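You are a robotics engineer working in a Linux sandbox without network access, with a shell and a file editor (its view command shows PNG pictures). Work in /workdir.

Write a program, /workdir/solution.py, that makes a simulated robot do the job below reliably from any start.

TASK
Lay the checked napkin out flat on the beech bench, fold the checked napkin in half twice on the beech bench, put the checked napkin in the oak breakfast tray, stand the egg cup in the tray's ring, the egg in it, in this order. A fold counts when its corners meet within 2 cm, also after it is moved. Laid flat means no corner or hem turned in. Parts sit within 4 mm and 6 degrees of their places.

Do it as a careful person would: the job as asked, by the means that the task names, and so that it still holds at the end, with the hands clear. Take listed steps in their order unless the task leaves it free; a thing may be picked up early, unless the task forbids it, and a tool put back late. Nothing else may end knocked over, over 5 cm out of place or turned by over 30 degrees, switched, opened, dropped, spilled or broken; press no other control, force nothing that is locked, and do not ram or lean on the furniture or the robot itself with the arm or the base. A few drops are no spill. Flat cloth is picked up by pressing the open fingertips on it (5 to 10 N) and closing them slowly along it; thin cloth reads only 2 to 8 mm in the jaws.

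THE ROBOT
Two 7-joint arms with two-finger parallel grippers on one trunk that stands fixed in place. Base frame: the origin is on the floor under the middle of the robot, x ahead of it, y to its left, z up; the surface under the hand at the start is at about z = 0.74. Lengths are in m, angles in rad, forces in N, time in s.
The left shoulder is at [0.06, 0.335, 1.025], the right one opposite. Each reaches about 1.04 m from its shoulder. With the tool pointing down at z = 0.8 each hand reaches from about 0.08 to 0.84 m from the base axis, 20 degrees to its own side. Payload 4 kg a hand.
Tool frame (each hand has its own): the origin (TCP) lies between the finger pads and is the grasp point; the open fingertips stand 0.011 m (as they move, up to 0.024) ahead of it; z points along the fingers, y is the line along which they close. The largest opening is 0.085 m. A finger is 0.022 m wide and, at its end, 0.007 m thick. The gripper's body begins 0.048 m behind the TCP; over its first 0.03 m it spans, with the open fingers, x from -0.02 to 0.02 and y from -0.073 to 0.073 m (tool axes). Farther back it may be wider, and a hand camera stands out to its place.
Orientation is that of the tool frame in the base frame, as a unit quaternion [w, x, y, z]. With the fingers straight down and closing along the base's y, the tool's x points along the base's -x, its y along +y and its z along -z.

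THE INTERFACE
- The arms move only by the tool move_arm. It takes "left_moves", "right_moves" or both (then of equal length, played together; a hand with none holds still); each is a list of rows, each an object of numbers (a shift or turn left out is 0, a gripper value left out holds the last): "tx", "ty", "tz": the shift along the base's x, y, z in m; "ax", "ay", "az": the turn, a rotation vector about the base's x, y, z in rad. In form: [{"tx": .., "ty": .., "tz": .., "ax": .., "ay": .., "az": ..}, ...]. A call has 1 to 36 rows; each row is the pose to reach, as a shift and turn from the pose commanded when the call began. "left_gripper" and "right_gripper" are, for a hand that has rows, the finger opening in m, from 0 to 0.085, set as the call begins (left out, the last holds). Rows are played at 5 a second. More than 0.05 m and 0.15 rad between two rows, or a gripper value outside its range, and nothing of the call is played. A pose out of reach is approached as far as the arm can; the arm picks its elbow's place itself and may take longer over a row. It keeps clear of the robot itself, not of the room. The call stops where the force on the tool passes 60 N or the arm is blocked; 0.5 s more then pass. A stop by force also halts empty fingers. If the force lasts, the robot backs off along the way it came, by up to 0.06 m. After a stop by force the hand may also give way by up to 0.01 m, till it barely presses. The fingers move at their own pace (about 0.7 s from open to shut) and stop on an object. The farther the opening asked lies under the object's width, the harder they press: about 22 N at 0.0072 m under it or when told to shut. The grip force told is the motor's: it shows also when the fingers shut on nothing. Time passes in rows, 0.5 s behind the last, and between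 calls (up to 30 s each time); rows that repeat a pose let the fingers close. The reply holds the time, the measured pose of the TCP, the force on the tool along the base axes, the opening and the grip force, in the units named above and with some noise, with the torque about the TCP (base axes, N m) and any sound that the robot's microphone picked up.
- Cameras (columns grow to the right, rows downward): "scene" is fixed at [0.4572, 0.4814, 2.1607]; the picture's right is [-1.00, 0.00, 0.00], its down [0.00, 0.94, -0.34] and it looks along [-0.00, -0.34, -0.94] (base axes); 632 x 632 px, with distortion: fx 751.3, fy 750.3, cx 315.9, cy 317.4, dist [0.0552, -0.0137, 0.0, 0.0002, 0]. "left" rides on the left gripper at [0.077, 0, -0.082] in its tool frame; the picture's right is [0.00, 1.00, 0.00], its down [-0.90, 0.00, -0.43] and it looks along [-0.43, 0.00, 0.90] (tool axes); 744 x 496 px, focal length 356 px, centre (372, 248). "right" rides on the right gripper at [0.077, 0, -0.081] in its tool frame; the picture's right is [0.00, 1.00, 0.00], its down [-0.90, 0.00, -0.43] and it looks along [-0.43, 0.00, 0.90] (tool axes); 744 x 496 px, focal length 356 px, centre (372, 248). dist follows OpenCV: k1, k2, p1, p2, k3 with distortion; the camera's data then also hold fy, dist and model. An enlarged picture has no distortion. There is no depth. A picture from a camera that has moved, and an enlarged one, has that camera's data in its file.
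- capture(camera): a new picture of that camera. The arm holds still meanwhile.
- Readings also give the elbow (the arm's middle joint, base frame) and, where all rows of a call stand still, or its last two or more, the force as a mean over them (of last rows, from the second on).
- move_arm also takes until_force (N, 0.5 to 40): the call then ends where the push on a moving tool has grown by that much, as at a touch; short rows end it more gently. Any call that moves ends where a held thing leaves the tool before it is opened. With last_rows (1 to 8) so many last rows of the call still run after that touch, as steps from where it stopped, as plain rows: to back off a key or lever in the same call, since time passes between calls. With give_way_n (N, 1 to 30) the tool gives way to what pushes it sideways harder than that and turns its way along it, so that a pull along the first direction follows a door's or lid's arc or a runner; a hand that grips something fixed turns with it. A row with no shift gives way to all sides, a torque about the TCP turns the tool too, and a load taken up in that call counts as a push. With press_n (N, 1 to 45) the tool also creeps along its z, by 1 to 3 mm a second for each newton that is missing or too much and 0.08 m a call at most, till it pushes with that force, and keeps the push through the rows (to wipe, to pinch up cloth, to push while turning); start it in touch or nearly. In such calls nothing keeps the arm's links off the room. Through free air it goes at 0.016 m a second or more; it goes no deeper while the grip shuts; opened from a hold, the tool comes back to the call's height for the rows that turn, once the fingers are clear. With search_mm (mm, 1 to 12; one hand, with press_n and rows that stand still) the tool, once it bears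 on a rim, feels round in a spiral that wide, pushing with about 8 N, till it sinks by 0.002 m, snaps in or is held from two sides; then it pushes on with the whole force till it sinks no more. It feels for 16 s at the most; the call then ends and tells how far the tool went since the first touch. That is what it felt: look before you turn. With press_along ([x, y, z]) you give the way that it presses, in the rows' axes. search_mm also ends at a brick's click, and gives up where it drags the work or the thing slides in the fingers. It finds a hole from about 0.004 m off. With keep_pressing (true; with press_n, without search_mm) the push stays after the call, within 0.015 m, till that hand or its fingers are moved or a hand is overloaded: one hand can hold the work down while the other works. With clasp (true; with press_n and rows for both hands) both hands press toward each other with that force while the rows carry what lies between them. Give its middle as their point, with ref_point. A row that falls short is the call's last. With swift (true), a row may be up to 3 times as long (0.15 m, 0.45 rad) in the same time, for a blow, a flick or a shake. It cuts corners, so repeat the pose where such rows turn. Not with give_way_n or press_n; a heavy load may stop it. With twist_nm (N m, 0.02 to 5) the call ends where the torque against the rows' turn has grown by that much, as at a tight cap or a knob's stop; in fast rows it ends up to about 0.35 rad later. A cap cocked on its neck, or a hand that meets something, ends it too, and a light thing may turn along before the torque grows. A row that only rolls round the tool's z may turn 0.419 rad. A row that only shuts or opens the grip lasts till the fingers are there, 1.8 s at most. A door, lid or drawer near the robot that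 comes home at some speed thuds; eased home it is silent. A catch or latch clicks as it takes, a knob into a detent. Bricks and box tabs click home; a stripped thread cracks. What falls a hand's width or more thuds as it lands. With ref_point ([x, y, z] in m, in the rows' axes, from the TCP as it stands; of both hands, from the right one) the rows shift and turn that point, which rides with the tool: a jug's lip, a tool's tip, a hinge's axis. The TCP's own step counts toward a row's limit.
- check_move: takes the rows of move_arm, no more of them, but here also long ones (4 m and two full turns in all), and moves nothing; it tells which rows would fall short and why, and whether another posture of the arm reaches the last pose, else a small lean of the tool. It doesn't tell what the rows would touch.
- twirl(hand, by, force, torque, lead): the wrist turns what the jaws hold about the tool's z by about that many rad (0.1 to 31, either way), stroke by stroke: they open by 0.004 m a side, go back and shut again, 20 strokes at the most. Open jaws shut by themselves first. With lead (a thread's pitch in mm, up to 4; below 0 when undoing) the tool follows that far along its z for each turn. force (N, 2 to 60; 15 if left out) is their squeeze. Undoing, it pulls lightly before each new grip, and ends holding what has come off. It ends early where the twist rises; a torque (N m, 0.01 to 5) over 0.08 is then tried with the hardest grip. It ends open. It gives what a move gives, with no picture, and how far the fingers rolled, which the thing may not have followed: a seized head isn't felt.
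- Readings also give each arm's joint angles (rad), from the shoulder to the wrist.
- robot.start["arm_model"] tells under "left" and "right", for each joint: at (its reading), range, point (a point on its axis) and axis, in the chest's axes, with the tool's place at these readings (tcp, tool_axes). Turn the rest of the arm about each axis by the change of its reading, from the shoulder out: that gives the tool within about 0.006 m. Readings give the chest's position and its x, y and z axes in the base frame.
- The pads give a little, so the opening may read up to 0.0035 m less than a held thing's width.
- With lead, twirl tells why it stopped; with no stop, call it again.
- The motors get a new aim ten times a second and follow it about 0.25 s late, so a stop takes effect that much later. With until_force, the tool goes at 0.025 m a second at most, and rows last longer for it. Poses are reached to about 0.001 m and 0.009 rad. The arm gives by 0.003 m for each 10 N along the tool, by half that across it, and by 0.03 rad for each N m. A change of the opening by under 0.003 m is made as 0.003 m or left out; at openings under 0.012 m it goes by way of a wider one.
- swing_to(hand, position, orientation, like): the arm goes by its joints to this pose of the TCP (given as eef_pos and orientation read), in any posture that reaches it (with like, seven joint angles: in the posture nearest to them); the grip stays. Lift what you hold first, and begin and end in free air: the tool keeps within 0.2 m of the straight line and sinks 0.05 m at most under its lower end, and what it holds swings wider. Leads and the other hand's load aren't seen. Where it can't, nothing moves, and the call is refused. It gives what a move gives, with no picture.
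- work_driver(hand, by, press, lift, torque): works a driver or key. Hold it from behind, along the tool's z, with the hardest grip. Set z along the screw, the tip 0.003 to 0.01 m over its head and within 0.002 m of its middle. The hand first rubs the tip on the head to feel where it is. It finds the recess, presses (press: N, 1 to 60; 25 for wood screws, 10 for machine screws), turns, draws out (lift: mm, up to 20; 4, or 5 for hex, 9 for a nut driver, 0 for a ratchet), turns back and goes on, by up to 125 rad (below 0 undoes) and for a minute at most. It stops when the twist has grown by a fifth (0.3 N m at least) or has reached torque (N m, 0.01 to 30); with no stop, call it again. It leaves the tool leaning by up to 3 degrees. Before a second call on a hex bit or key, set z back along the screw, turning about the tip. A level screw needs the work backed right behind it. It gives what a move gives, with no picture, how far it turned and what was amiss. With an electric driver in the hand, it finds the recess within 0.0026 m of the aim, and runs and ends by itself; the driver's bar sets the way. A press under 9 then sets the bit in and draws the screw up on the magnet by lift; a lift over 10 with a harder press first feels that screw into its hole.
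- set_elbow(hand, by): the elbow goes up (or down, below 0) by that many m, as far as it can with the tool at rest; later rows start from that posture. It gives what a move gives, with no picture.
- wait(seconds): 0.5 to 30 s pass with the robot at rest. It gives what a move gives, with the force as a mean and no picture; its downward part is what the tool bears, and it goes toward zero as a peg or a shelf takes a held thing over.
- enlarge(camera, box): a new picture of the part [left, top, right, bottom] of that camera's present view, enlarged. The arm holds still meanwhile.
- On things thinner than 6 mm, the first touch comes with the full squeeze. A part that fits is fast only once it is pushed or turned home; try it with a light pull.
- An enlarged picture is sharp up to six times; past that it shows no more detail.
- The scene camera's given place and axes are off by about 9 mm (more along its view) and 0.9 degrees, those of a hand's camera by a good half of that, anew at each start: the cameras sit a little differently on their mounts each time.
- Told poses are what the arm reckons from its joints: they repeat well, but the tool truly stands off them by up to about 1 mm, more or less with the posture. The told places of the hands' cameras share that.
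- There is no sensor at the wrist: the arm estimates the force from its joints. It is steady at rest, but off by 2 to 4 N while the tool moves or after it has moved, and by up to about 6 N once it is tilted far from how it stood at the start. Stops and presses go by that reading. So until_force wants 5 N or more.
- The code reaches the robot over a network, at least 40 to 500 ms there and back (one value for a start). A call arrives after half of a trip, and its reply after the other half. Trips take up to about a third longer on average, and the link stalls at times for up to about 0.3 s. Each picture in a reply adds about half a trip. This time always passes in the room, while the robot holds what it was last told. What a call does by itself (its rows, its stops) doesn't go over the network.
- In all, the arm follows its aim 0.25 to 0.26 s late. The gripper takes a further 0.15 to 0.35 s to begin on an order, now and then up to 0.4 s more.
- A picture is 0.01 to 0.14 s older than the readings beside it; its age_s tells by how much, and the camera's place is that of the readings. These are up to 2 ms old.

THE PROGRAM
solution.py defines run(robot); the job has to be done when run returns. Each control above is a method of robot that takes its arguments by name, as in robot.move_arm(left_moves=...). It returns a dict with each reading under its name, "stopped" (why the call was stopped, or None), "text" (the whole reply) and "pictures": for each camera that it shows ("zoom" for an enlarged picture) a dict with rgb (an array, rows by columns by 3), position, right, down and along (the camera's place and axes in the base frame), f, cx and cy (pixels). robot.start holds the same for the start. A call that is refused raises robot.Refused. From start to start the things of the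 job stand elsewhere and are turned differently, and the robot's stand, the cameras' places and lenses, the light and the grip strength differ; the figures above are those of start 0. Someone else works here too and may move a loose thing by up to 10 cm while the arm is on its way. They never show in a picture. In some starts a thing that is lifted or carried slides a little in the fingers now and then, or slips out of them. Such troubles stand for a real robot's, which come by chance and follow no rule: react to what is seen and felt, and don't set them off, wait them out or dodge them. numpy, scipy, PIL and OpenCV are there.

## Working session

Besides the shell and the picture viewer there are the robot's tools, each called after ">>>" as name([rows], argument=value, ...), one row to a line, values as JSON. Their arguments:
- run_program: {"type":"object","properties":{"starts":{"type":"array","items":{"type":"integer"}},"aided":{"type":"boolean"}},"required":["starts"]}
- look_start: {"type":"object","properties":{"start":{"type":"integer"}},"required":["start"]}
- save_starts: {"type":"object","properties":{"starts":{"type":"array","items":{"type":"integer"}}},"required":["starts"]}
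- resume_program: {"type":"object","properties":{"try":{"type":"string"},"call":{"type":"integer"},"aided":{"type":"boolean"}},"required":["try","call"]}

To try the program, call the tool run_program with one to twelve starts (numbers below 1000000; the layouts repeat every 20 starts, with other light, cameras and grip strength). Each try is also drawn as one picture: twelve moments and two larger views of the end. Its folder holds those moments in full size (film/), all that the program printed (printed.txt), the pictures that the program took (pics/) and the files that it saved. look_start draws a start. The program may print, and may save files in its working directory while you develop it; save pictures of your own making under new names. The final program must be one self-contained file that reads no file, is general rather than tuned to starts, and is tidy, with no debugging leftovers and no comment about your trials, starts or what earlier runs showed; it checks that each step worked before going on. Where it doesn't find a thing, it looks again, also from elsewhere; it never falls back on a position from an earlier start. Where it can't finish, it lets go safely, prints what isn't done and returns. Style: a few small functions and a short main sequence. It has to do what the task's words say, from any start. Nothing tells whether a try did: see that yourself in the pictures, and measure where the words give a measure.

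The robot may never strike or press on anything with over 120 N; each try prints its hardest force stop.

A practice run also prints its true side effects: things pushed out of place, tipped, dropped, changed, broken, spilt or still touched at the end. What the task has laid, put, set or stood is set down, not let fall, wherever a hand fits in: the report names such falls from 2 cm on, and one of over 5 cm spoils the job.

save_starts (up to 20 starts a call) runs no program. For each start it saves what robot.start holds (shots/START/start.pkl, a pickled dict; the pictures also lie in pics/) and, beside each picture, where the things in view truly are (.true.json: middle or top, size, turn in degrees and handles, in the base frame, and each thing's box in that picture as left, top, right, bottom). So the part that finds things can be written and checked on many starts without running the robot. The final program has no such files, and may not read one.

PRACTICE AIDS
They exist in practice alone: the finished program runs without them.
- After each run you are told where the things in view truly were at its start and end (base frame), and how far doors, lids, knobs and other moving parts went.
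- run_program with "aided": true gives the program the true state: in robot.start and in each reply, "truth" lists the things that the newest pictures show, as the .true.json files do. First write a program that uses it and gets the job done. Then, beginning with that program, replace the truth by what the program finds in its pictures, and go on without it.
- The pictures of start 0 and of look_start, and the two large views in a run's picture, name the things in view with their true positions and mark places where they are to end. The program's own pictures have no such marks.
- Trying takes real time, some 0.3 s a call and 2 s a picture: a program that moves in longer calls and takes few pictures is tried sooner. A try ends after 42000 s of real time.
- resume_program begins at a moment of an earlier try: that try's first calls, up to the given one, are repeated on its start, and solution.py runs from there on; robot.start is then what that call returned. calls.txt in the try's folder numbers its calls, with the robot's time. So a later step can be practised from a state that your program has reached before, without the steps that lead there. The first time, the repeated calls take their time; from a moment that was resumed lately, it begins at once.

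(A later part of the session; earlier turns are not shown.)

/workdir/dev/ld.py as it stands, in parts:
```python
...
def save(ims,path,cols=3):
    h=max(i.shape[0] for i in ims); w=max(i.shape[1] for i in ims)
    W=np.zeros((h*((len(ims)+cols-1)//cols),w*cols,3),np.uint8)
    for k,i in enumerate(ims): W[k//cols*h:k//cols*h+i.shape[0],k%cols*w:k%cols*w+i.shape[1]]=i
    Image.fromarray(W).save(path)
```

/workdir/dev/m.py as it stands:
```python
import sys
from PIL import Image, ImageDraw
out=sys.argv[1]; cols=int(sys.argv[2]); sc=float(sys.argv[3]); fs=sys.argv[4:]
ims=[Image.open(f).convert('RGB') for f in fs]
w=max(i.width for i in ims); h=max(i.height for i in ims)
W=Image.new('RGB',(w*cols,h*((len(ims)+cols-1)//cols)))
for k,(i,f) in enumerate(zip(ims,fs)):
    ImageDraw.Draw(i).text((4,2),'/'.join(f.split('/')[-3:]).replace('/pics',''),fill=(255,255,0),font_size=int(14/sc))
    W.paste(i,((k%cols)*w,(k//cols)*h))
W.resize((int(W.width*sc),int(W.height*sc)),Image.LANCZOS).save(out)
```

>>> resume_program(try="015_start14", call=69, aided=true)

```text
start 14: the program ran to its end; ended at 193 s after 34 calls; force stops 0; side effects: none; picture: runs/033_start14/film.png
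truly, at the start (base frame, m): checked napkin middle [0.579, -0.349, 0.758], its own corners [[0.608, -0.276, 0.745], [0.68, -0.346, 0.743], [0.608, -0.473, 0.741], [0.411, -0.302, 0.741]], 30% lying open; beech bench top [0.585, 0.19, 0.74], turned -90.0 degrees; oak breakfast tray top [0.443, 0.37, 0.746], turned -90.0 degrees; egg cup middle [0.299, -0.333, 0.771], turned -8.0 degrees; boiled egg middle [0.312, -0.244, 0.777], turned -8.0 degrees; oak breakfast tray middle [0.405, 0.37, 0.751], turned -90.0 degrees; egg board middle [0.305, -0.288, 0.752], turned -8.0 degrees
truly, at the end (base frame, m): checked napkin middle [0.454, 0.399, 0.76], its own corners [[0.409, 0.313, 0.747], [0.377, 0.306, 0.747], [0.4, 0.316, 0.747], [0.421, 0.367, 0.747]], 20% lying open; beech bench top [0.585, 0.19, 0.74], turned -90.0 degrees; oak breakfast tray top [0.443, 0.37, 0.746], turned -90.0 degrees; egg cup middle [0.299, -0.333, 0.771], turned -8.0 degrees; boiled egg middle [0.312, -0.244, 0.777], turned -8.0 degrees; oak breakfast tray middle [0.405, 0.37, 0.751], turned -90.0 degrees; egg board middle [0.305, -0.288, 0.752], turned -8.0 degrees
1 [0.53242751 0.10372034] [ 0.99276114 -0.12010535]
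[4] t=149.5 before [349, -29, 742] [[14, -4, 1], [-10, 4, 0], [-6, -2, -1], [2, 1, -1]] max 25 0.25 0.771 
[11] t=167.5 0.036 [358, -30, 742] [[15, -3, 1], [-10, 3, 0], [-7, -3, -1], [2, 2, -1]] max 25 0.26 0.764 [0.0367, 0.0851]
[13] t=169.1 0.018 [360, -28, 742] [[17, -3, 1], [-10, 3, 0], [-7, -3, -1], [1, 1, -1]] max 28 0.25 0.767 [0.0189, 0.0851]
[15] t=171.2 0 [367, -26, 742] [[20, -1, 1], [-12, 4, 0], [-8, -3, -1], [-1, 1, -1]] max 32 0.23 0.776 [0.0028, 0.0851]
[18] t=173.2 lift [408, -5, 742] [[22, 4, 0], [-14, 1, 0], [-8, -6, -1], [-2, 0, -1]] max 36 0.16 0.865 [0.0028, 0.0851]
[21] t=176.6 hang [303, 113, 850] [[4, -32, 34], [-29, -21, 0], [-1, 8, -17], [27, 46, -19]] max 97 0.11 1.056 [0.0028, 0.0851]
[24] t=179.5 over [316, 239, 810] [[-1, -28, 35], [-31, -22, 1], [0, 6, -17], [33, 45, -20]] max 98 0.11 1.016 [0.0028, 0.0851]
[27] t=182.5 half [373, 301, 747] [[34, -20, 0], [-35, -11, 0], [-14, -6, -1], [16, 37, 0]] max 70 0.12 0.876 [0.0028, 0.0851]
[30] t=184.9 laid [405, 329, 748] [[11, -12, 2], [-24, -17, 2], [-3, -10, -1], [16, 38, -1]] max 68 0.2 0.79 [0.0028, 0.0851]
[34] t=192.6 survey [[409, 313, 747], [377, 306, 747], [400, 316, 747], [421, 367, 747]] sides [55, 33, 25, 55] max 75 0.2 0.788
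   seen whole=True area=0.205 tips=[([374, 320], 0.67), ([570, 361], 0.07), ([539, 479], 0.29), ([356, 499], 0.24)]
[34] t=192.6 tray [402, 326, 747] [[7, -13, 0], [-25, -20, 0], [-2, -10, 0], [19, 41, 0]] max 75 0.2 0.788
```

```bash
cd /workdir; python3 dev/m.py /tmp/a.png 5 0.5 $(ls runs/033_start14/pics/*.png | tail -17 | grep -v left | head -9) $(ls runs/033_start14/pics/*left.png | tail -1); rmdir dev/lock/4 dev/lock/5; ls dev/lock
```

```text
0
1
2
3
```

View /tmp/a.png

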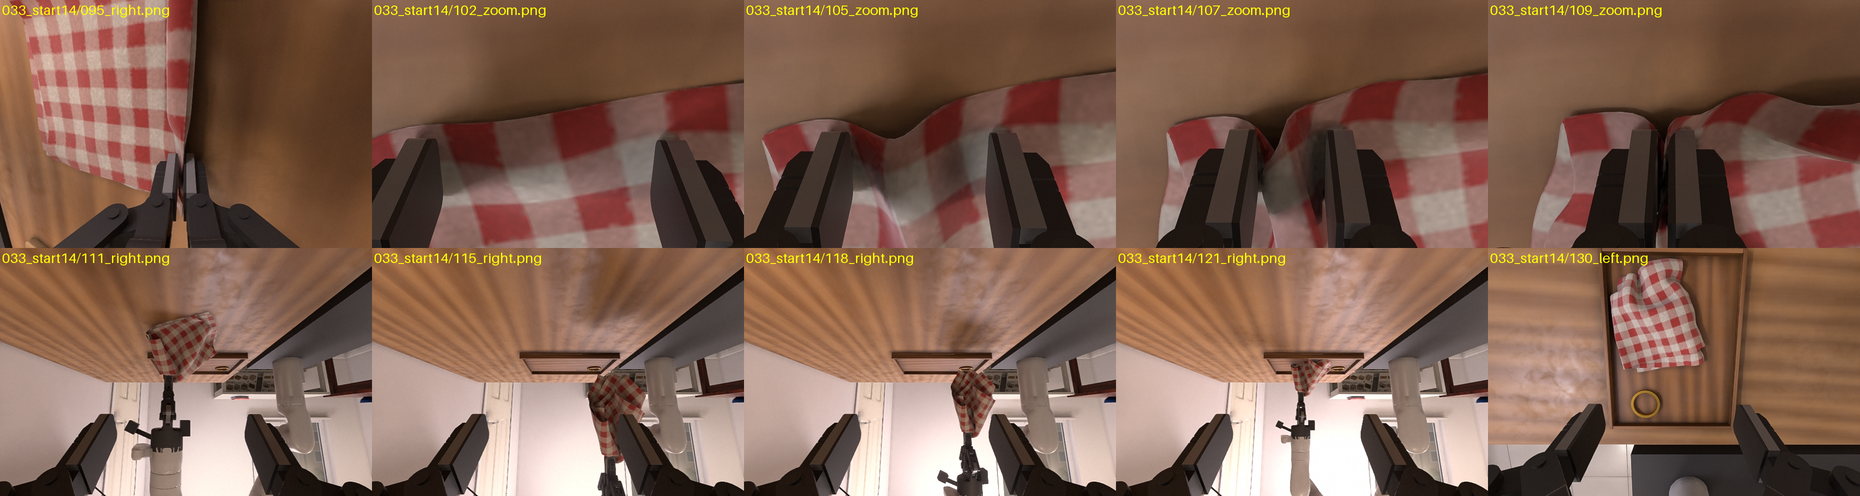

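>>> resume_program(try="015_start14", call=74, aided=true)

```text
start 14: the program ran to its end; ended at 200 s after 34 calls; force stops 0; side effects: none; picture: runs/034_start14/film.png
truly, at the start (base frame, m): checked napkin middle [0.579, -0.349, 0.758], its own corners [[0.608, -0.276, 0.745], [0.68, -0.346, 0.743], [0.608, -0.473, 0.741], [0.411, -0.302, 0.741]], 30% lying open; beech bench top [0.585, 0.19, 0.74], turned -90.0 degrees; oak breakfast tray top [0.443, 0.37, 0.746], turned -90.0 degrees; egg cup middle [0.299, -0.333, 0.771], turned -8.0 degrees; boiled egg middle [0.312, -0.244, 0.777], turned -8.0 degrees; oak breakfast tray middle [0.405, 0.37, 0.751], turned -90.0 degrees; egg board middle [0.305, -0.288, 0.752], turned -8.0 degrees
truly, at the end (base frame, m): checked napkin middle [0.469, 0.349, 0.756], its own corners [[0.419, 0.257, 0.761], [0.42, 0.259, 0.747], [0.444, 0.224, 0.759], [0.481, 0.222, 0.765]], 22% lying open; beech bench top [0.585, 0.19, 0.74], turned -90.0 degrees; oak breakfast tray top [0.443, 0.37, 0.746], turned -90.0 degrees; egg cup middle [0.299, -0.333, 0.771], turned -8.0 degrees; boiled egg middle [0.312, -0.244, 0.777], turned -8.0 degrees; oak breakfast tray middle [0.405, 0.37, 0.751], turned -90.0 degrees; egg board middle [0.305, -0.288, 0.752], turned -8.0 degrees
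0 [0.52790579 0.15216647] [0.7395483  0.67310345]
[4] t=158.8 before [349, -30, 742] [[14, -5, 1], [-10, 4, 0], [-6, -2, -1], [2, 1, -1]] max 26 0.26 0.764 
[11] t=173.9 0.028 [350, -28, 742] [[15, -3, 1], [-9, 5, 0], [-6, -3, -1], [2, 1, -1]] max 25 0.26 0.765 [0.0283, 0.0851]
[13] t=175.6 0.014 [349, -28, 742] [[14, -3, 1], [-9, 5, 0], [-6, -3, -1], [2, 1, -1]] max 24 0.26 0.765 [0.0133, 0.0851]
[15] t=177.3 0 [349, -28, 742] [[14, -3, 1], [-9, 5, 0], [-6, -3, -1], [2, 1, -1]] max 24 0.25 0.767 [0.0046, 0.0851]
[18] t=179.4 lift [370, -17, 742] [[15, -3, 1], [-10, 5, 0], [-7, -3, -1], [2, 1, -1]] max 25 0.2 0.858 [0.0021, 0.0851]
[21] t=182.8 hang [404, -51, 814] [[-18, -5, 17], [1, 26, -4], [7, -5, -8], [9, -15, -5]] max 42 0.09 1.049 [0.0021, 0.0851]
[24] t=186.4 over [371, 207, 774] [[-16, -6, 18], [-5, 24, -5], [8, -5, -8], [12, -15, -5]] max 43 0.09 1.009 [0.0021, 0.0851]
[27] t=189.5 half [408, 228, 759] [[-6, -1, 11], [-8, 23, 2], [3, -15, -10], [10, -6, -4]] max 41 0.15 0.87 [0.0021, 0.0851]
[30] t=191.9 laid [441, 241, 758] [[-22, 16, 3], [-21, 18, -11], [4, -16, 0], [40, -19, 6]] max 73 0.21 0.784 [0.0021, 0.0851]
[34] t=200.0 survey [[419, 257, 761], [420, 259, 747], [444, 224, 759], [481, 222, 765]] sides [71, 14, 44, 38] max 74 0.22 0.784
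   seen whole=True area=0.225 tips=[([407, 256], 0.06), ([445, 216], 0.27), ([504, 217], 0.05), ([539, 471], 0.46), ([363, 426], 0.06)]
[34] t=200.0 tray [441, 240, 758] [[-22, 17, 3], [-21, 19, -11], [3, -16, 1], [40, -18, 7]] max 74 0.22 0.784
```

```bash
cd /workdir; python3 - <<'E'
from PIL import Image
import glob
fs=sorted(glob.glob('runs/034_start14/pics/*.png')); print([f[-13:-4] for f in fs])
z=[f for f in fs if 'zoom' in f]; r=[f for f in fs if 'right' in f][-5:]; l=[f for f in fs if 'left' in f][-6:]
W=Image.new('RGB',(1860,1100))
for i,f in enumerate(z+[l[-1]]): W.paste(Image.open(f).resize((372,248)),(372*i,0))
for i,f in enumerate(r): W.paste(Image.open(f).rotate(180).crop((150,60,560,496)).resize((372,396)),(372*i,250))
for i,f in enumerate(l[:5]): W.paste(Image.open(f).crop((150,40,600,496)).resize((372,377)),(372*i,650))
W.save('/tmp/a.png')
E
```

```text
['/099_left', '/101_left', '102_right', '/103_left', '/109_zoom', '/111_zoom', '/114_zoom', '/116_zoom', '118_right', '/119_left', '121_right', '/122_left', '125_right', '/126_left', '128_right', '/129_left', '131_right', '/132_left', '/137_left']
```

View /tmp/a.png

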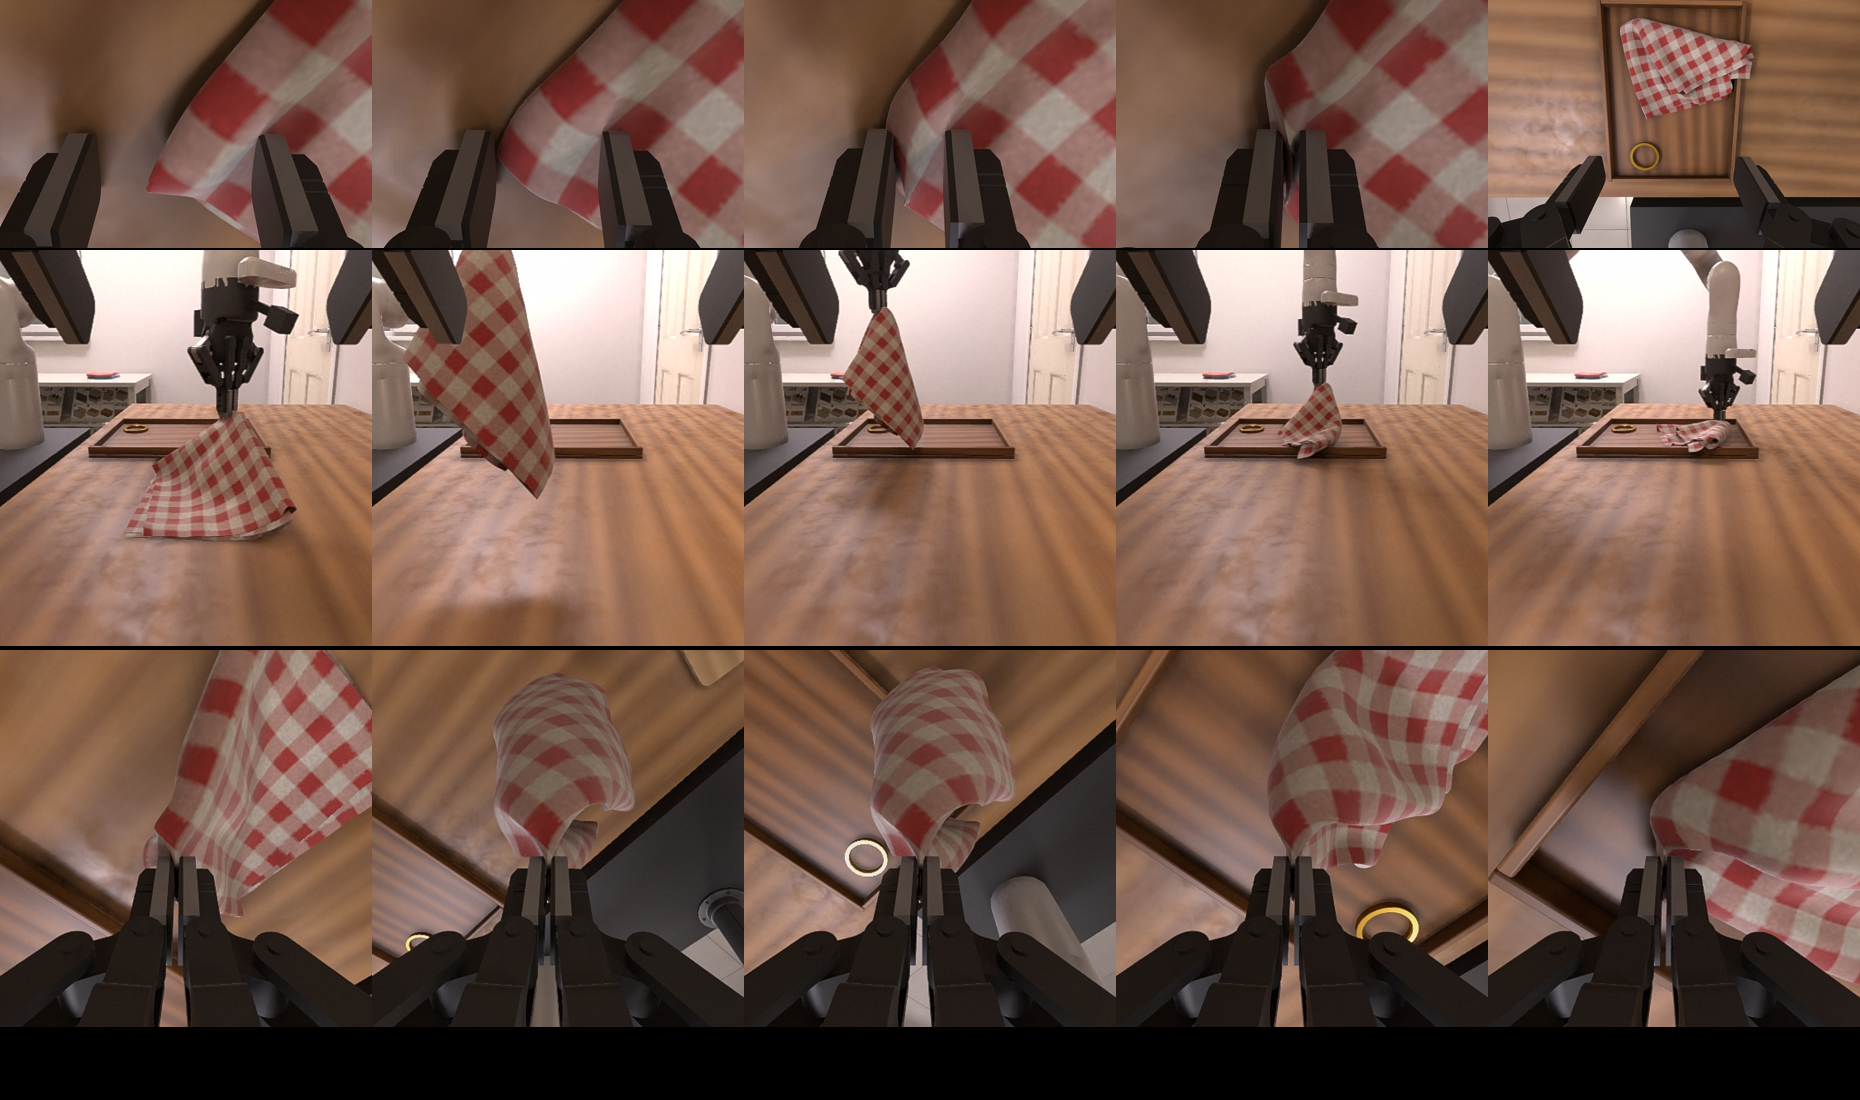

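```bash
cd /workdir; ls; ls dev; wc -l dev/*.py; cat dev/p1_vision.py
```

```text
__pycache__
dev
pics
runs
shots
solution.py
start0
act1.py
cal.py
crop.py
e1.py
e10.py
e11.py
e2.py
e3.py
e4.py
e5.py
e6.py
e7.py
e8.py
e9.py
ids.py
kin.py
ld.py
lib0.py
lib1.py
lock
log.py
m.py
mock.py
p1_vision.py
p2_arms.py
p3_napkin.py
sv.py
t1.py
tops.py
vis.py
x1.py
x2.py
x3.py
    33 dev/act1.py
    41 dev/cal.py
    10 dev/crop.py
    32 dev/e1.py
    65 dev/e10.py
    30 dev/e11.py
    22 dev/e2.py
    41 dev/e3.py
    40 dev/e4.py
   102 dev/e5.py
    61 dev/e6.py
    54 dev/e7.py
    41 dev/e8.py
    60 dev/e9.py
     3 dev/ids.py
    34 dev/kin.py
    12 dev/ld.py
    60 dev/lib0.py
    82 dev/lib1.py
    78 dev/log.py
    10 dev/m.py
    65 dev/mock.py
   316 dev/p1_vision.py
   146 dev/p2_arms.py
   313 dev/p3_napkin.py
    22 dev/sv.py
    34 dev/t1.py
    11 dev/tops.py
    76 dev/vis.py
    47 dev/x1.py
    51 dev/x2.py
    35 dev/x3.py
  2027 total
"""Spread and fold the napkin, lay it in the tray, then set the egg cup in its ring and the egg in the cup."""
from collections import namedtuple

import cv2
import numpy as np
from scipy import ndimage
from scipy.optimize import least_squares
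from scipy.spatial.transform import Rotation

HANDS = ('left', 'right')
SIDE = {'left': 1, 'right': -1}
BENCH = 0.74                    # height of the bench top
NAPKIN = 0.38                   # side of the napkin
CHECK = 0.03                    # period of its stripes
HEM = 0.01                      # width of the stripe along each hem
TRAY = np.array([0.32, 0.244, 0.762])      # length and width inside the rim, and the rim's height
RIM = 0.008                     # thickness of the tray's rim
BOARD = np.array([0.11, 0.2, 0.75])
OPEN = 0.085                    # widest opening of the jaws
TIP = 0.024                     # how far the shut fingertips stand ahead of the TCP


# ---------------------------------------------------------------- geometry

def unit(angle):
    return np.array([np.cos(angle), np.sin(angle)])


def bearing(v):
    return np.arctan2(v[1], v[0])


def wrap(angle, mid=0.0, period=2 * np.pi):
    return mid + (angle - mid + period / 2) % period - period / 2


def norm(v):
    return np.linalg.norm(v, axis=-1)


def along(v):
    return v / norm(v)[..., None]


def left_of(v):
    return v[..., ::-1] * [-1, 1]


def lifted(xy, z):
    xy = np.asarray(xy, float)
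    return np.concatenate([xy, np.broadcast_to(z, xy.shape[:-1])[..., None]], -1)


# ---------------------------------------------------------------- pictures

def axes(pic):
    return np.array([pic['right'], pic['down'], pic['along']])


def project(pic, points):
    q = (points - pic['position']) @ axes(pic).T
    return q[..., :2] / np.maximum(q[..., 2:], 1e-3) * pic['f'] + [pic['cx'], pic['cy']]


def pixels(image, px):
    return ndimage.map_coordinates(image, [px[..., 1] - 0.5, px[..., 0] - 0.5], order=1, mode='nearest')


def remounted(pic, fix):
    """The picture with its camera shifted by fix[:3] and turned by fix[3:], in the camera's own axes."""
    right, down, ahead = Rotation.from_rotvec(fix[3:] @ axes(pic)).apply(axes(pic))
    return dict(pic, position=pic['position'] + fix[:3] @ axes(pic), right=right, down=down, along=ahead)


def mount_error(pic, to_base):
    """How a hand camera truly sits, from the edges of the open finger pads in its picture."""
    edges = [((0.0111, 0.0438, -0.022), (0.0111, 0.0438, 0.008), (0, 1, 0)),
             ((-0.0111, 0.0425, -0.019), (-0.0111, 0.0425, 0.007), (-1, 0, 0)),
             ((-0.007, 0.0425, 0.011), (0.007, 0.0425, 0.011), (0, 0, 1))]
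    model = np.array([np.linspace((a, n), (b, n), 14) * [1, s, 1] for s in (1, -1) for a, b, n in edges])
    points = to_base(model[:, :, 0].reshape(-1, 3))
    px = project(pic, points)
    normal = along(left_of(np.gradient(px.reshape(6, -1, 2), axis=1).reshape(-1, 2)))
    brighter = project(pic, to_base((model[:, :, 0] + 0.001 * model[:, :, 1]).reshape(-1, 3))) - px
    normal *= np.sign(np.sum(normal * brighter, 1))[:, None]
    grey = pic['rgb'].astype(np.float32).mean(-1)
    shifts = np.mgrid[-12:12.1:0.75, -12:12.1:0.75, -24:25:2].reshape(3, -1).T / 1000
    q, n = project(pic, points[::2] - (shifts @ axes(pic))[:, None]), 2.5 * normal[::2]
    soft = cv2.GaussianBlur(np.log(grey + 4), (0, 0), 1.5)
    fix = np.r_[shifts[np.argmax(np.tanh(3 * (pixels(soft, q + n) - pixels(soft, q - n))).mean(1))], 0, 0, 0]
    grey, n = cv2.GaussianBlur(grey, (0, 0), 0.7), normal[:, None]
    for reach in (4, 2.5):
        q = project(remounted(pic, fix), points)[:, None] + np.arange(-reach, reach, 0.1)[:, None] * n
        found = q[np.arange(len(q)), np.argmax(pixels(grey, q + n) - pixels(grey, q - n), 1)]
        fix = least_squares(lambda f: np.r_[np.sum((project(remounted(pic, f), points) - found) * normal, 1), f[3:] / 0.004],
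                            fix, loss='soft_l1', f_scale=0.5, x_scale=1e-3).x
    return fix


def past_fingers(pic, to_base):
    """Mask of the pixels that the open fingers leave free."""
    free = np.ones(pic['rgb'].shape[:2], np.uint8)
    sections = [(0.0125, 0.0125, 0.0415, 0.052), (-0.005, 0.013, 0.0415, 0.059), (-0.04, 0.02, 0.0415, 0.078)]
    for side in (1, -1):
        box = np.array([(s * x, side * y, z) for z, x, *ys in sections for y in ys for s in (1, -1)])
        cv2.fillConvexPoly(free, cv2.convexHull(project(pic, to_base(box)).astype(np.int32)), 0)
    free[int(project(pic, to_base(np.array([0.0, 0, -0.018])))[1]):] = 0
    return free


class Top:
    """A picture redrawn as seen from straight above, on the plane at height z: rows run along x, columns along y."""

    def __init__(self, pic, centre, half, z=BENCH + 0.002, res=0.001):
        self.res, self.origin = res, np.asarray(centre[:2]) - half
        n = int(2 * half / res)
        px = project(pic, lifted(self.xy(np.mgrid[:n, :n].transpose(1, 2, 0)), z)).astype(np.float32) - 0.5
        self.seen = cv2.remap(pic['free'], px, None, cv2.INTER_NEAREST) > 0
        self.seen[[0, -1]] = self.seen[:, [0, -1]] = False
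        self.rgb = cv2.remap(np.ascontiguousarray(pic['rgb']), px, None, cv2.INTER_LINEAR, borderMode=cv2.BORDER_REPLICATE)
        self.log = np.log(cv2.GaussianBlur(self.rgb.astype(np.float32), (0, 0), 0.8) + 4)
        r, g, b = self.log.transpose(2, 0, 1)
        self.red, self.tan, self.light = r - g, g - b, (r + g + b) / 3

    def xy(self, ij):
        return self.origin + np.asarray(ij) * self.res

    def at(self, image, xy):
        ij = (xy - self.origin) / self.res
        return ndimage.map_coordinates(image.astype(np.float32), [ij[..., 0], ij[..., 1]], order=1, mode='nearest')


def blur(image, sigma):
    return cv2.GaussianBlur(image.astype(np.float32), (0, 0), sigma)


def disc(radius):
    return cv2.getStructuringElement(cv2.MORPH_ELLIPSE, (2 * max(1, round(radius)) + 1,) * 2)


def grow(mask, radius):
    return cv2.dilate(mask.astype(np.uint8), disc(radius)) > 0


def shrink(mask, radius):
    return cv2.erode(mask.astype(np.uint8), disc(radius)) > 0


def biggest(mask, weight):
    labels, n = ndimage.label(mask)
    return labels == 1 + np.argmax(ndimage.sum(weight, labels, range(1, n + 1))) if n else mask


# ---------------------------------------------------------------- seeing the napkin

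Corner = namedtuple('Corner', 'xy back ahead index match')    # back and ahead: its two sides, going anticlockwise


def napkin_mask(top):
    mm = 0.001 / top.res
    lit = top.seen & (top.light > 3.2)
    if not lit.any():
        return None
    redder = top.red - top.tan
    checks = lit & (redder > max(0.5, np.percentile(redder[lit], 20) + 0.6)) & (top.red > 0.55)
    checks = grow(shrink(checks, 1.5 * mm), 1.5 * mm)
    near = biggest(grow(checks, 24 * mm), checks)
    checks &= near
    if checks.sum() < 600 * mm * mm:
        return None
    core = shrink(grow(checks, 24 * mm), 25 * mm)
    cloth = np.median(top.tan[core])
    around = grow(near, 15 * mm) & ~near & top.seen & (top.tan > cloth + 0.12)
    wood = np.median(top.tan[around]) if around.any() else cloth + 0.3
    sure = near & top.seen & (blur(top.tan, 1.5 * mm) < cloth + 0.25 * (wood - cloth)) | core
    sure = biggest(grow(shrink(sure, 2 * mm), 2 * mm), checks)
    rim = grow(sure, 8 * mm) & ~grow(sure, 3 * mm) & top.seen
    wood = (blur(np.minimum(top.tan, wood) * rim, 8 * mm) + 0.01 * wood) / (blur(rim, 8 * mm) + 0.01)
    mask = grow(sure, 6 * mm) & top.seen & (top.tan < (cloth + wood) / 2) | shrink(sure, 2 * mm)
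    mask &= grow(shrink(mask, 2 * mm), 3 * mm)
    return ndimage.binary_fill_holes(biggest(mask, checks))


def outline(top, mask):
    """The mask's border, anticlockwise, one point a millimetre."""
    c = max(cv2.findContours(mask.astype(np.uint8), cv2.RETR_EXTERNAL, cv2.CHAIN_APPROX_NONE)[0], key=len)[:, 0, ::-1]
    c = ndimage.gaussian_filter1d(top.xy(c), 1.5, axis=0, mode='wrap')
    if np.sum(left_of(c) * np.roll(c, -1, 0)) < 0:
        c = c[::-1]
    c = c - 0.5 * top.res * left_of(along(np.roll(c, -2, 0) - np.roll(c, 2, 0) + 1e-9))
    c = np.vstack([c, c[:1]])
    s = np.r_[0, np.cumsum(norm(np.diff(c, axis=0)))]
    return np.stack([np.interp(np.arange(0, s[-1], 0.001), s, k) for k in c.T], 1)


def stripes(depth):
    """The pattern at a depth from a hem: 1 in the hem's own colour, -1 in the other."""
    return np.clip(2 * np.sin((HEM - depth) * 2 * np.pi / CHECK), -1, 1)


def standard(v):
    v = v - v.mean(-1, keepdims=True)
    return v / (norm(v)[..., None] + 1e-6)


class Cloth:
    """The napkin in one picture: its outline, its corners and its stripes."""

    def __init__(self, top, mask):
        self.top, self.mask, self.dye = top, mask, np.exp(-top.red)
        self.edge = outline(top, mask)
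        self.centre = (self.edge.min(0) + self.edge.max(0)) / 2
        self.whole = top.seen[grow(mask, 3)].mean() > 0.999
        self.area = mask.sum() * top.res ** 2
        n = len(self.edge)
        back, ahead = along(np.roll(self.edge, 30, 0) - self.edge), along(np.roll(self.edge, -30, 0) - self.edge)
        bend = np.where(np.sum(left_of(ahead) * back, 1) > 0, np.sum(back * ahead, 1), -1)
        tips = [i for i in range(n) if bend[i] > -0.65 and bend[i] == bend[np.arange(i - 25, i + 26) % n].max()]
        in_sight = shrink(top.seen, 10)
        self.tips = [self.corner_at(i) for i in tips if top.at(in_sight, self.piece(i - 30, i + 30)).all()]
        self.corners = [c for c in self.tips if c.match > 0.62]

    def piece(self, i, j):
        return self.edge[np.arange(i, j) % len(self.edge)]

    def corner_at(self, i):
        """A tip of the outline, and how well its stripes match those at a true corner."""
        sides = self.piece(i - 42, i - 6)[::-1], self.piece(i + 7, i + 43)
        back, ahead = (along(np.polyfit(np.arange(36), s, 1)[0]) for s in sides)
        lengths = np.linalg.lstsq(np.stack([back, -ahead], 1), sides[1].mean(0) - sides[0].mean(0), rcond=None)[0]
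        xy = sides[0].mean(0) + lengths[0] * back
        u, v = np.mgrid[0.003:0.048:0.0015, 0.003:0.048:0.0015].reshape(2, -1)
        grid = xy + u[:, None] * back + v[:, None] * ahead
        if norm(xy - self.edge[i]) > 0.012:
            return Corner(self.edge[i], back, ahead, i, 0.0)
        dye = standard(self.top.at(self.dye, grid))
        return Corner(xy, back, ahead, i, np.sqrt(2) * min(abs(dye @ standard(stripes(d))) for d in (u, v)))

    def promise(self, tip):
        """How likely a tip is a free corner: true to the pattern, crisp and far out."""
        offsets = [(self.piece(tip.index + i, tip.index + i + 35) - tip.xy) @ left_of(side) for i, side in ((-35, tip.back), (0, tip.ahead))]
        return tip.match - 250 * np.sqrt(np.mean(np.square(offsets))) + 8 * norm(tip.xy - self.edge.mean(0))

    def hem_match(self, a, b):
        """How well the stripes along the outline from corner a to corner b match a hem, at the worst place."""
        run = self.piece(a.index + 15, a.index + (b.index - a.index) % len(self.edge) - 15)
        if len(run) < 100:
            return 0.0
        inward = left_of(along(np.gradient(ndimage.gaussian_filter1d(run, 12, axis=0, mode='nearest'), axis=0)))
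        depth = np.arange(0.002, 0.033, 0.001)
        band = self.top.at(self.dye, run[:, None] + depth[:, None] * inward[:, None])
        match = standard(ndimage.uniform_filter1d(band, 30, axis=0)[15:-15]) @ standard(stripes(depth))
        return max(match.min(), -match.max())

    def hems(self):
        """Pairs of neighbouring true corners with the whole hem between them in sight."""
        ring = sorted(self.corners, key=lambda c: c.index)
        return [(a, b) for a, b in zip(ring, ring[1:] + ring[:1])
                if 0.87 < norm(b.xy - a.xy) / NAPKIN < 1.04 and (b.index - a.index) % len(self.edge) < 1200 * NAPKIN
                and min(a.ahead @ along(b.xy - a.xy), b.back @ along(a.xy - b.xy)) > 0.85]

    def four_tips(self):
        """The tips at the corners of the outline's rectangle, anticlockwise from the near left one; else None."""
        box = cv2.boxPoints(cv2.minAreaRect(self.edge.astype(np.float32)))
        box = sorted(box, key=lambda xy: wrap(bearing(xy - box.mean(0)), 1.5 * np.pi))
        tips = [self.tip_near(xy, 0.05) for xy in box]
        return tips if all(tips) else None

    def tip_near(self, xy, reach):
        return min((t for t in self.tips if norm(t.xy - xy) < reach), key=lambda t: norm(t.xy - xy), default=None)

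    def stripe_phase(self, xy, direction, inward):
        """Distance along direction from xy to the nearest middle of a red stripe, taken in a band inward of xy."""
        s = np.arange(-0.04, 0.0401, 0.001)
        band = xy + s[:, None, None] * direction + np.arange(-0.008, 0.0221, 0.001)[:, None] * inward
        weight = np.exp(-0.5 * (s / 0.015) ** 2)[:, None] * self.top.at(shrink(self.mask & self.top.seen, 2), band)
        k = np.broadcast_to(2 * np.pi / CHECK * s[:, None], weight.shape)
        rows = np.concatenate([np.stack([np.cos(k), np.sin(k)], -1), np.broadcast_to(np.eye(k.shape[1]), k.shape + k.shape[1:])], -1)
        root = np.sqrt(weight).ravel()
        c = np.linalg.lstsq(rows.reshape(root.size, -1) * root[:, None], -self.top.at(self.dye, band).ravel() * root, rcond=None)[0]
        return bearing(c) * CHECK / (2 * np.pi)


def see_napkin(pic, centre, half, res=0.001):
    top = Top(pic, centre, half, res=res)
    mask = napkin_mask(top)
    return None if mask is None else Cloth(top, mask)


# ---------------------------------------------------------------- seeing the tray and the board

Frame = namedtuple('Frame', 'xy turn match')


def rectangle(size, frame):
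    ex = unit(frame.turn)
    return frame.xy + np.array([(1, 1), (-1, 1), (-1, -1), (1, -1)]) * size[:2] / 2 @ np.array([ex, left_of(ex)])


def find_rectangle(pic, size, centre, half, step):
    """Where the light steps up (or down, below 0) going out over all four sides of a rectangle of this size."""
    best = Frame(np.asarray(centre, float), 0.0, 0.0)
    for res, turns in ((0.003, np.arange(-0.7, 0.71, 0.035)), (0.001, np.arange(-0.035, 0.036, 0.007))):
        top = Top(pic, best.xy, half, size[2], res)
        light = np.where(top.seen, top.light, np.nan)
        a, b, n = round(size[0] / 2 / res), round(size[1] / 2 / res), len(light)
        found = []
        for turn in best.turn + turns:
            warp = cv2.getRotationMatrix2D((n / 2, n / 2), -np.degrees(turn), 1)
            gx, gy = np.tanh(np.nan_to_num(np.gradient(cv2.warpAffine(light, warp, (n, n), borderValue=np.nan))) / step)
            gx, gy = ndimage.uniform_filter1d(gx, 2 * b, 1), ndimage.uniform_filter1d(gy, 2 * a, 0)
            score = (gx[2 * a:, b:-b] - gx[:-2 * a, b:-b] + gy[a:-a, 2 * b:] - gy[a:-a, :-2 * b]) / 4
            i, j = (np.unravel_index(np.argmax(score), score.shape) + np.array([a, b]) - n / 2) * res
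            found.append(Frame(top.xy(n / 2) + i * unit(turn) + j * left_of(unit(turn)), turn, float(score.max())))
        best, half = max(found, key=lambda f: f.match), max(size[:2]) / 2 + 0.02
    return best
```

```bash
cd /workdir; cat dev/p2_arms.py
```

```text
# ---------------------------------------------------------------- moving the arms

class Trouble(Exception):
    """A step did not go as planned."""


def pose(xy, height, heading=0.0, lean=(0, 0)):
    """Place of the shut fingertips over the bench, bearing of the camera's side, and the fingers' lean to x and y."""
    return np.array([xy[0], xy[1], BENCH + height, heading, *lean], float)


def raised(p, by):
    return p + [0, 0, by, 0, 0, 0]


def attitude(p):
    return Rotation.from_rotvec([p[5], -p[4], 0]) * Rotation.from_euler('xz', [np.pi, p[3]])


def behind(p, distance):
    return p[:3] - distance * attitude(p).apply([0, 0, 1])


def shoulder(hand):
    return np.array([0.06, SIDE[hand] * 0.335, 1.025])


def reaches(hand, p):
    return 0.235 < norm(behind(p, TIP + 0.31) - shoulder(hand)) < 0.71


def leaned(hand, p, way=None):
    """The pose, with the fingers leaning (only along way, if given) as far as the arm's reach needs."""
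    way = along(p[:2] - shoulder(hand)[:2]) if way is None else way
    tries = (p + [0, 0, 0, 0, *(sign * lean * way)] for lean in np.arange(0, 1.1, 0.02) for sign in (1, -1))
    return next((q for q in tries if reaches(hand, q)), p)


def easy(hand, xy, heading, period=2 * np.pi):
    """The heading, as the wrist takes it with the least twist."""
    return wrap(heading, bearing(xy - shoulder(hand)[:2]) - 0.3 * SIDE[hand], period)


def above(xy, height):
    """A pose from which the hand's camera looks down on xy; it keeps back from the wall shelf."""
    x = min(xy[0] - 0.065, 0.5)
    return pose((x, xy[1]), height, 0, (0.25 + (xy[0] - 0.065 - x) / (height + 0.15), 0))


def parked(hand):
    return pose((0.42, SIDE[hand] * 0.48), 0.28)


class Arms:
    """Both arms and their cameras, worked by poses."""

    def __init__(self, robot):
        self.robot, self.reply = robot, robot.start
        self.aim = {h: self.pose(h) for h in HANDS}
        self.grip = {h: OPEN for h in HANDS}
        self.mount = {h: mount_error(robot.start['pictures'][h], self.to_base(h)) for h in HANDS}
        for hand in HANDS:
            if self.reply[hand + '_joint angles'][2] > 0:
                self.swing(hand, parked(hand))

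    def attitude(self, hand):
        return Rotation.from_quat(np.roll(self.reply[hand + '_orientation'], -1))

    def to_base(self, hand):
        return lambda points: self.attitude(hand).apply(points) + self.reply[hand + '_eef_pos']

    def pose(self, hand):
        down = self.attitude(hand).apply([0, 0, 1])
        p = np.r_[self.to_base(hand)([0, 0, TIP]), 0, np.arccos(np.clip(-down[2], -1, 1)) * unit(bearing(down))]
        forearm = bearing(behind(p, TIP + 0.31) - self.reply[hand + '_elbow'])
        heading = -(attitude(p).inv() * self.attitude(hand)).as_rotvec()[2]
        p[3] = wrap(heading, forearm - SIDE[hand] * self.reply[hand + '_joint angles'][6])
        return p

    def opening(self, hand):
        return self.reply[hand + '_opening']

    def holds(self, hand):
        return self.grip[hand] == 0 and self.opening(hand) > 0.0007

    def row(self, hand, p):
        shift = behind(p, TIP) - behind(self.aim[hand], TIP)
        turn = (attitude(p) * attitude(self.aim[hand]).inv()).as_rotvec()
        return dict(zip(('tx', 'ty', 'tz', 'ax', 'ay', 'az'), np.r_[shift, turn].tolist()))

    def play(self, paths, grip=None, **mode):
        if grip is not None:
            self.grip.update({h: float(grip) for h in paths})
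            mode.update({h + '_gripper': float(grip) for h in paths})
        for i in range(0, len(next(iter(paths.values()))), 36):
            self.reply = self.robot.move_arm(**{h + '_moves': [self.row(h, p) for p in path[i:i + 36]]
                                                for h, path in paths.items()}, **mode)
            self.aim.update({h: raised(self.pose(h), -0.0003 * mode.get('press_n', 0)) for h in paths})
            if 'until_force' in mode:
                return
            if self.reply['stopped']:
                raise Trouble(self.reply['stopped'])
            if 'press_n' not in mode and any(norm(self.aim[h][:3] - paths[h][:i + 36][-1][:3]) > 0.008 for h in paths):
                raise Trouble('a hand fell short of its place')

    def go(self, goals, grip=None, step=0.045, rest=0, **mode):
        """Move each hand named in goals in straight lines through its poses."""
        ways = {h: np.array([self.aim[h]] + [leaned(h, p) for p in np.atleast_2d(g)]) for h, g in goals.items()}
        legs = np.diff(list(ways.values()), axis=1)
        turning = abs(legs[..., 3]) + norm(legs[..., 4:])
        rows = np.maximum((norm(legs[..., :3]) + TIP * norm(legs[..., 4:])) / step, turning / 0.145).max(0)
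        marks = np.r_[0, np.cumsum(np.maximum(1, np.ceil(rows)))]
        times = np.arange(1, marks[-1] + 1 + rest)
        self.play({h: np.stack([np.interp(times, marks, k) for k in way.T], 1) for h, way in ways.items()}, grip, **mode)

    def still(self, hands, rows=1, grip=None, **mode):
        self.play({h: [self.aim[h]] * rows for h in hands}, grip, **mode)

    def lift(self, hands, by, grip=None, step=0.025):
        self.go({h: raised(self.aim[h], by) for h in hands}, grip, step)

    def travel(self, goals, grip=OPEN):
        """Go through free air: rise first, and come down only at the end."""
        def route(start, goal):
            level = max(min(start[2], goal[2]), BENCH + 0.1)
            return [raised(start, max(0, level - start[2])), raised(goal, max(0, level - goal[2])), goal]
        self.go({h: route(self.aim[h], p) for h, p in goals.items()}, grip, rest=1)

    def swing(self, hand, p):
        """Go to a pose by the joints, into the usual posture."""
        like = [-0.15, 0.3, -0.5, 1.55, 0.15, 1.33, -SIDE[hand] * p[3] - 0.3]
        self.reply = self.robot.swing_to(hand=hand, position=behind(p, TIP).tolist(), like=list(map(float, like)),
                                         orientation=np.roll(attitude(p).as_quat(), 1).tolist())
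        self.aim[hand] = self.pose(hand)

    def look(self, hand):
        pic = remounted(self.robot.capture(camera=hand)['pictures'][hand], self.mount[hand])
        return dict(pic, free=past_fingers(pic, self.to_base(hand)))

    def look_at(self, xy, height, hand=None):
        """A picture of a place on the bench, with the other hand out of the way."""
        hand = hand or ('left' if xy[1] > 0.02 else 'right')
        self.travel({h: above(xy, height) if h == hand else parked(h) for h in HANDS})
        return self.look(hand)
```

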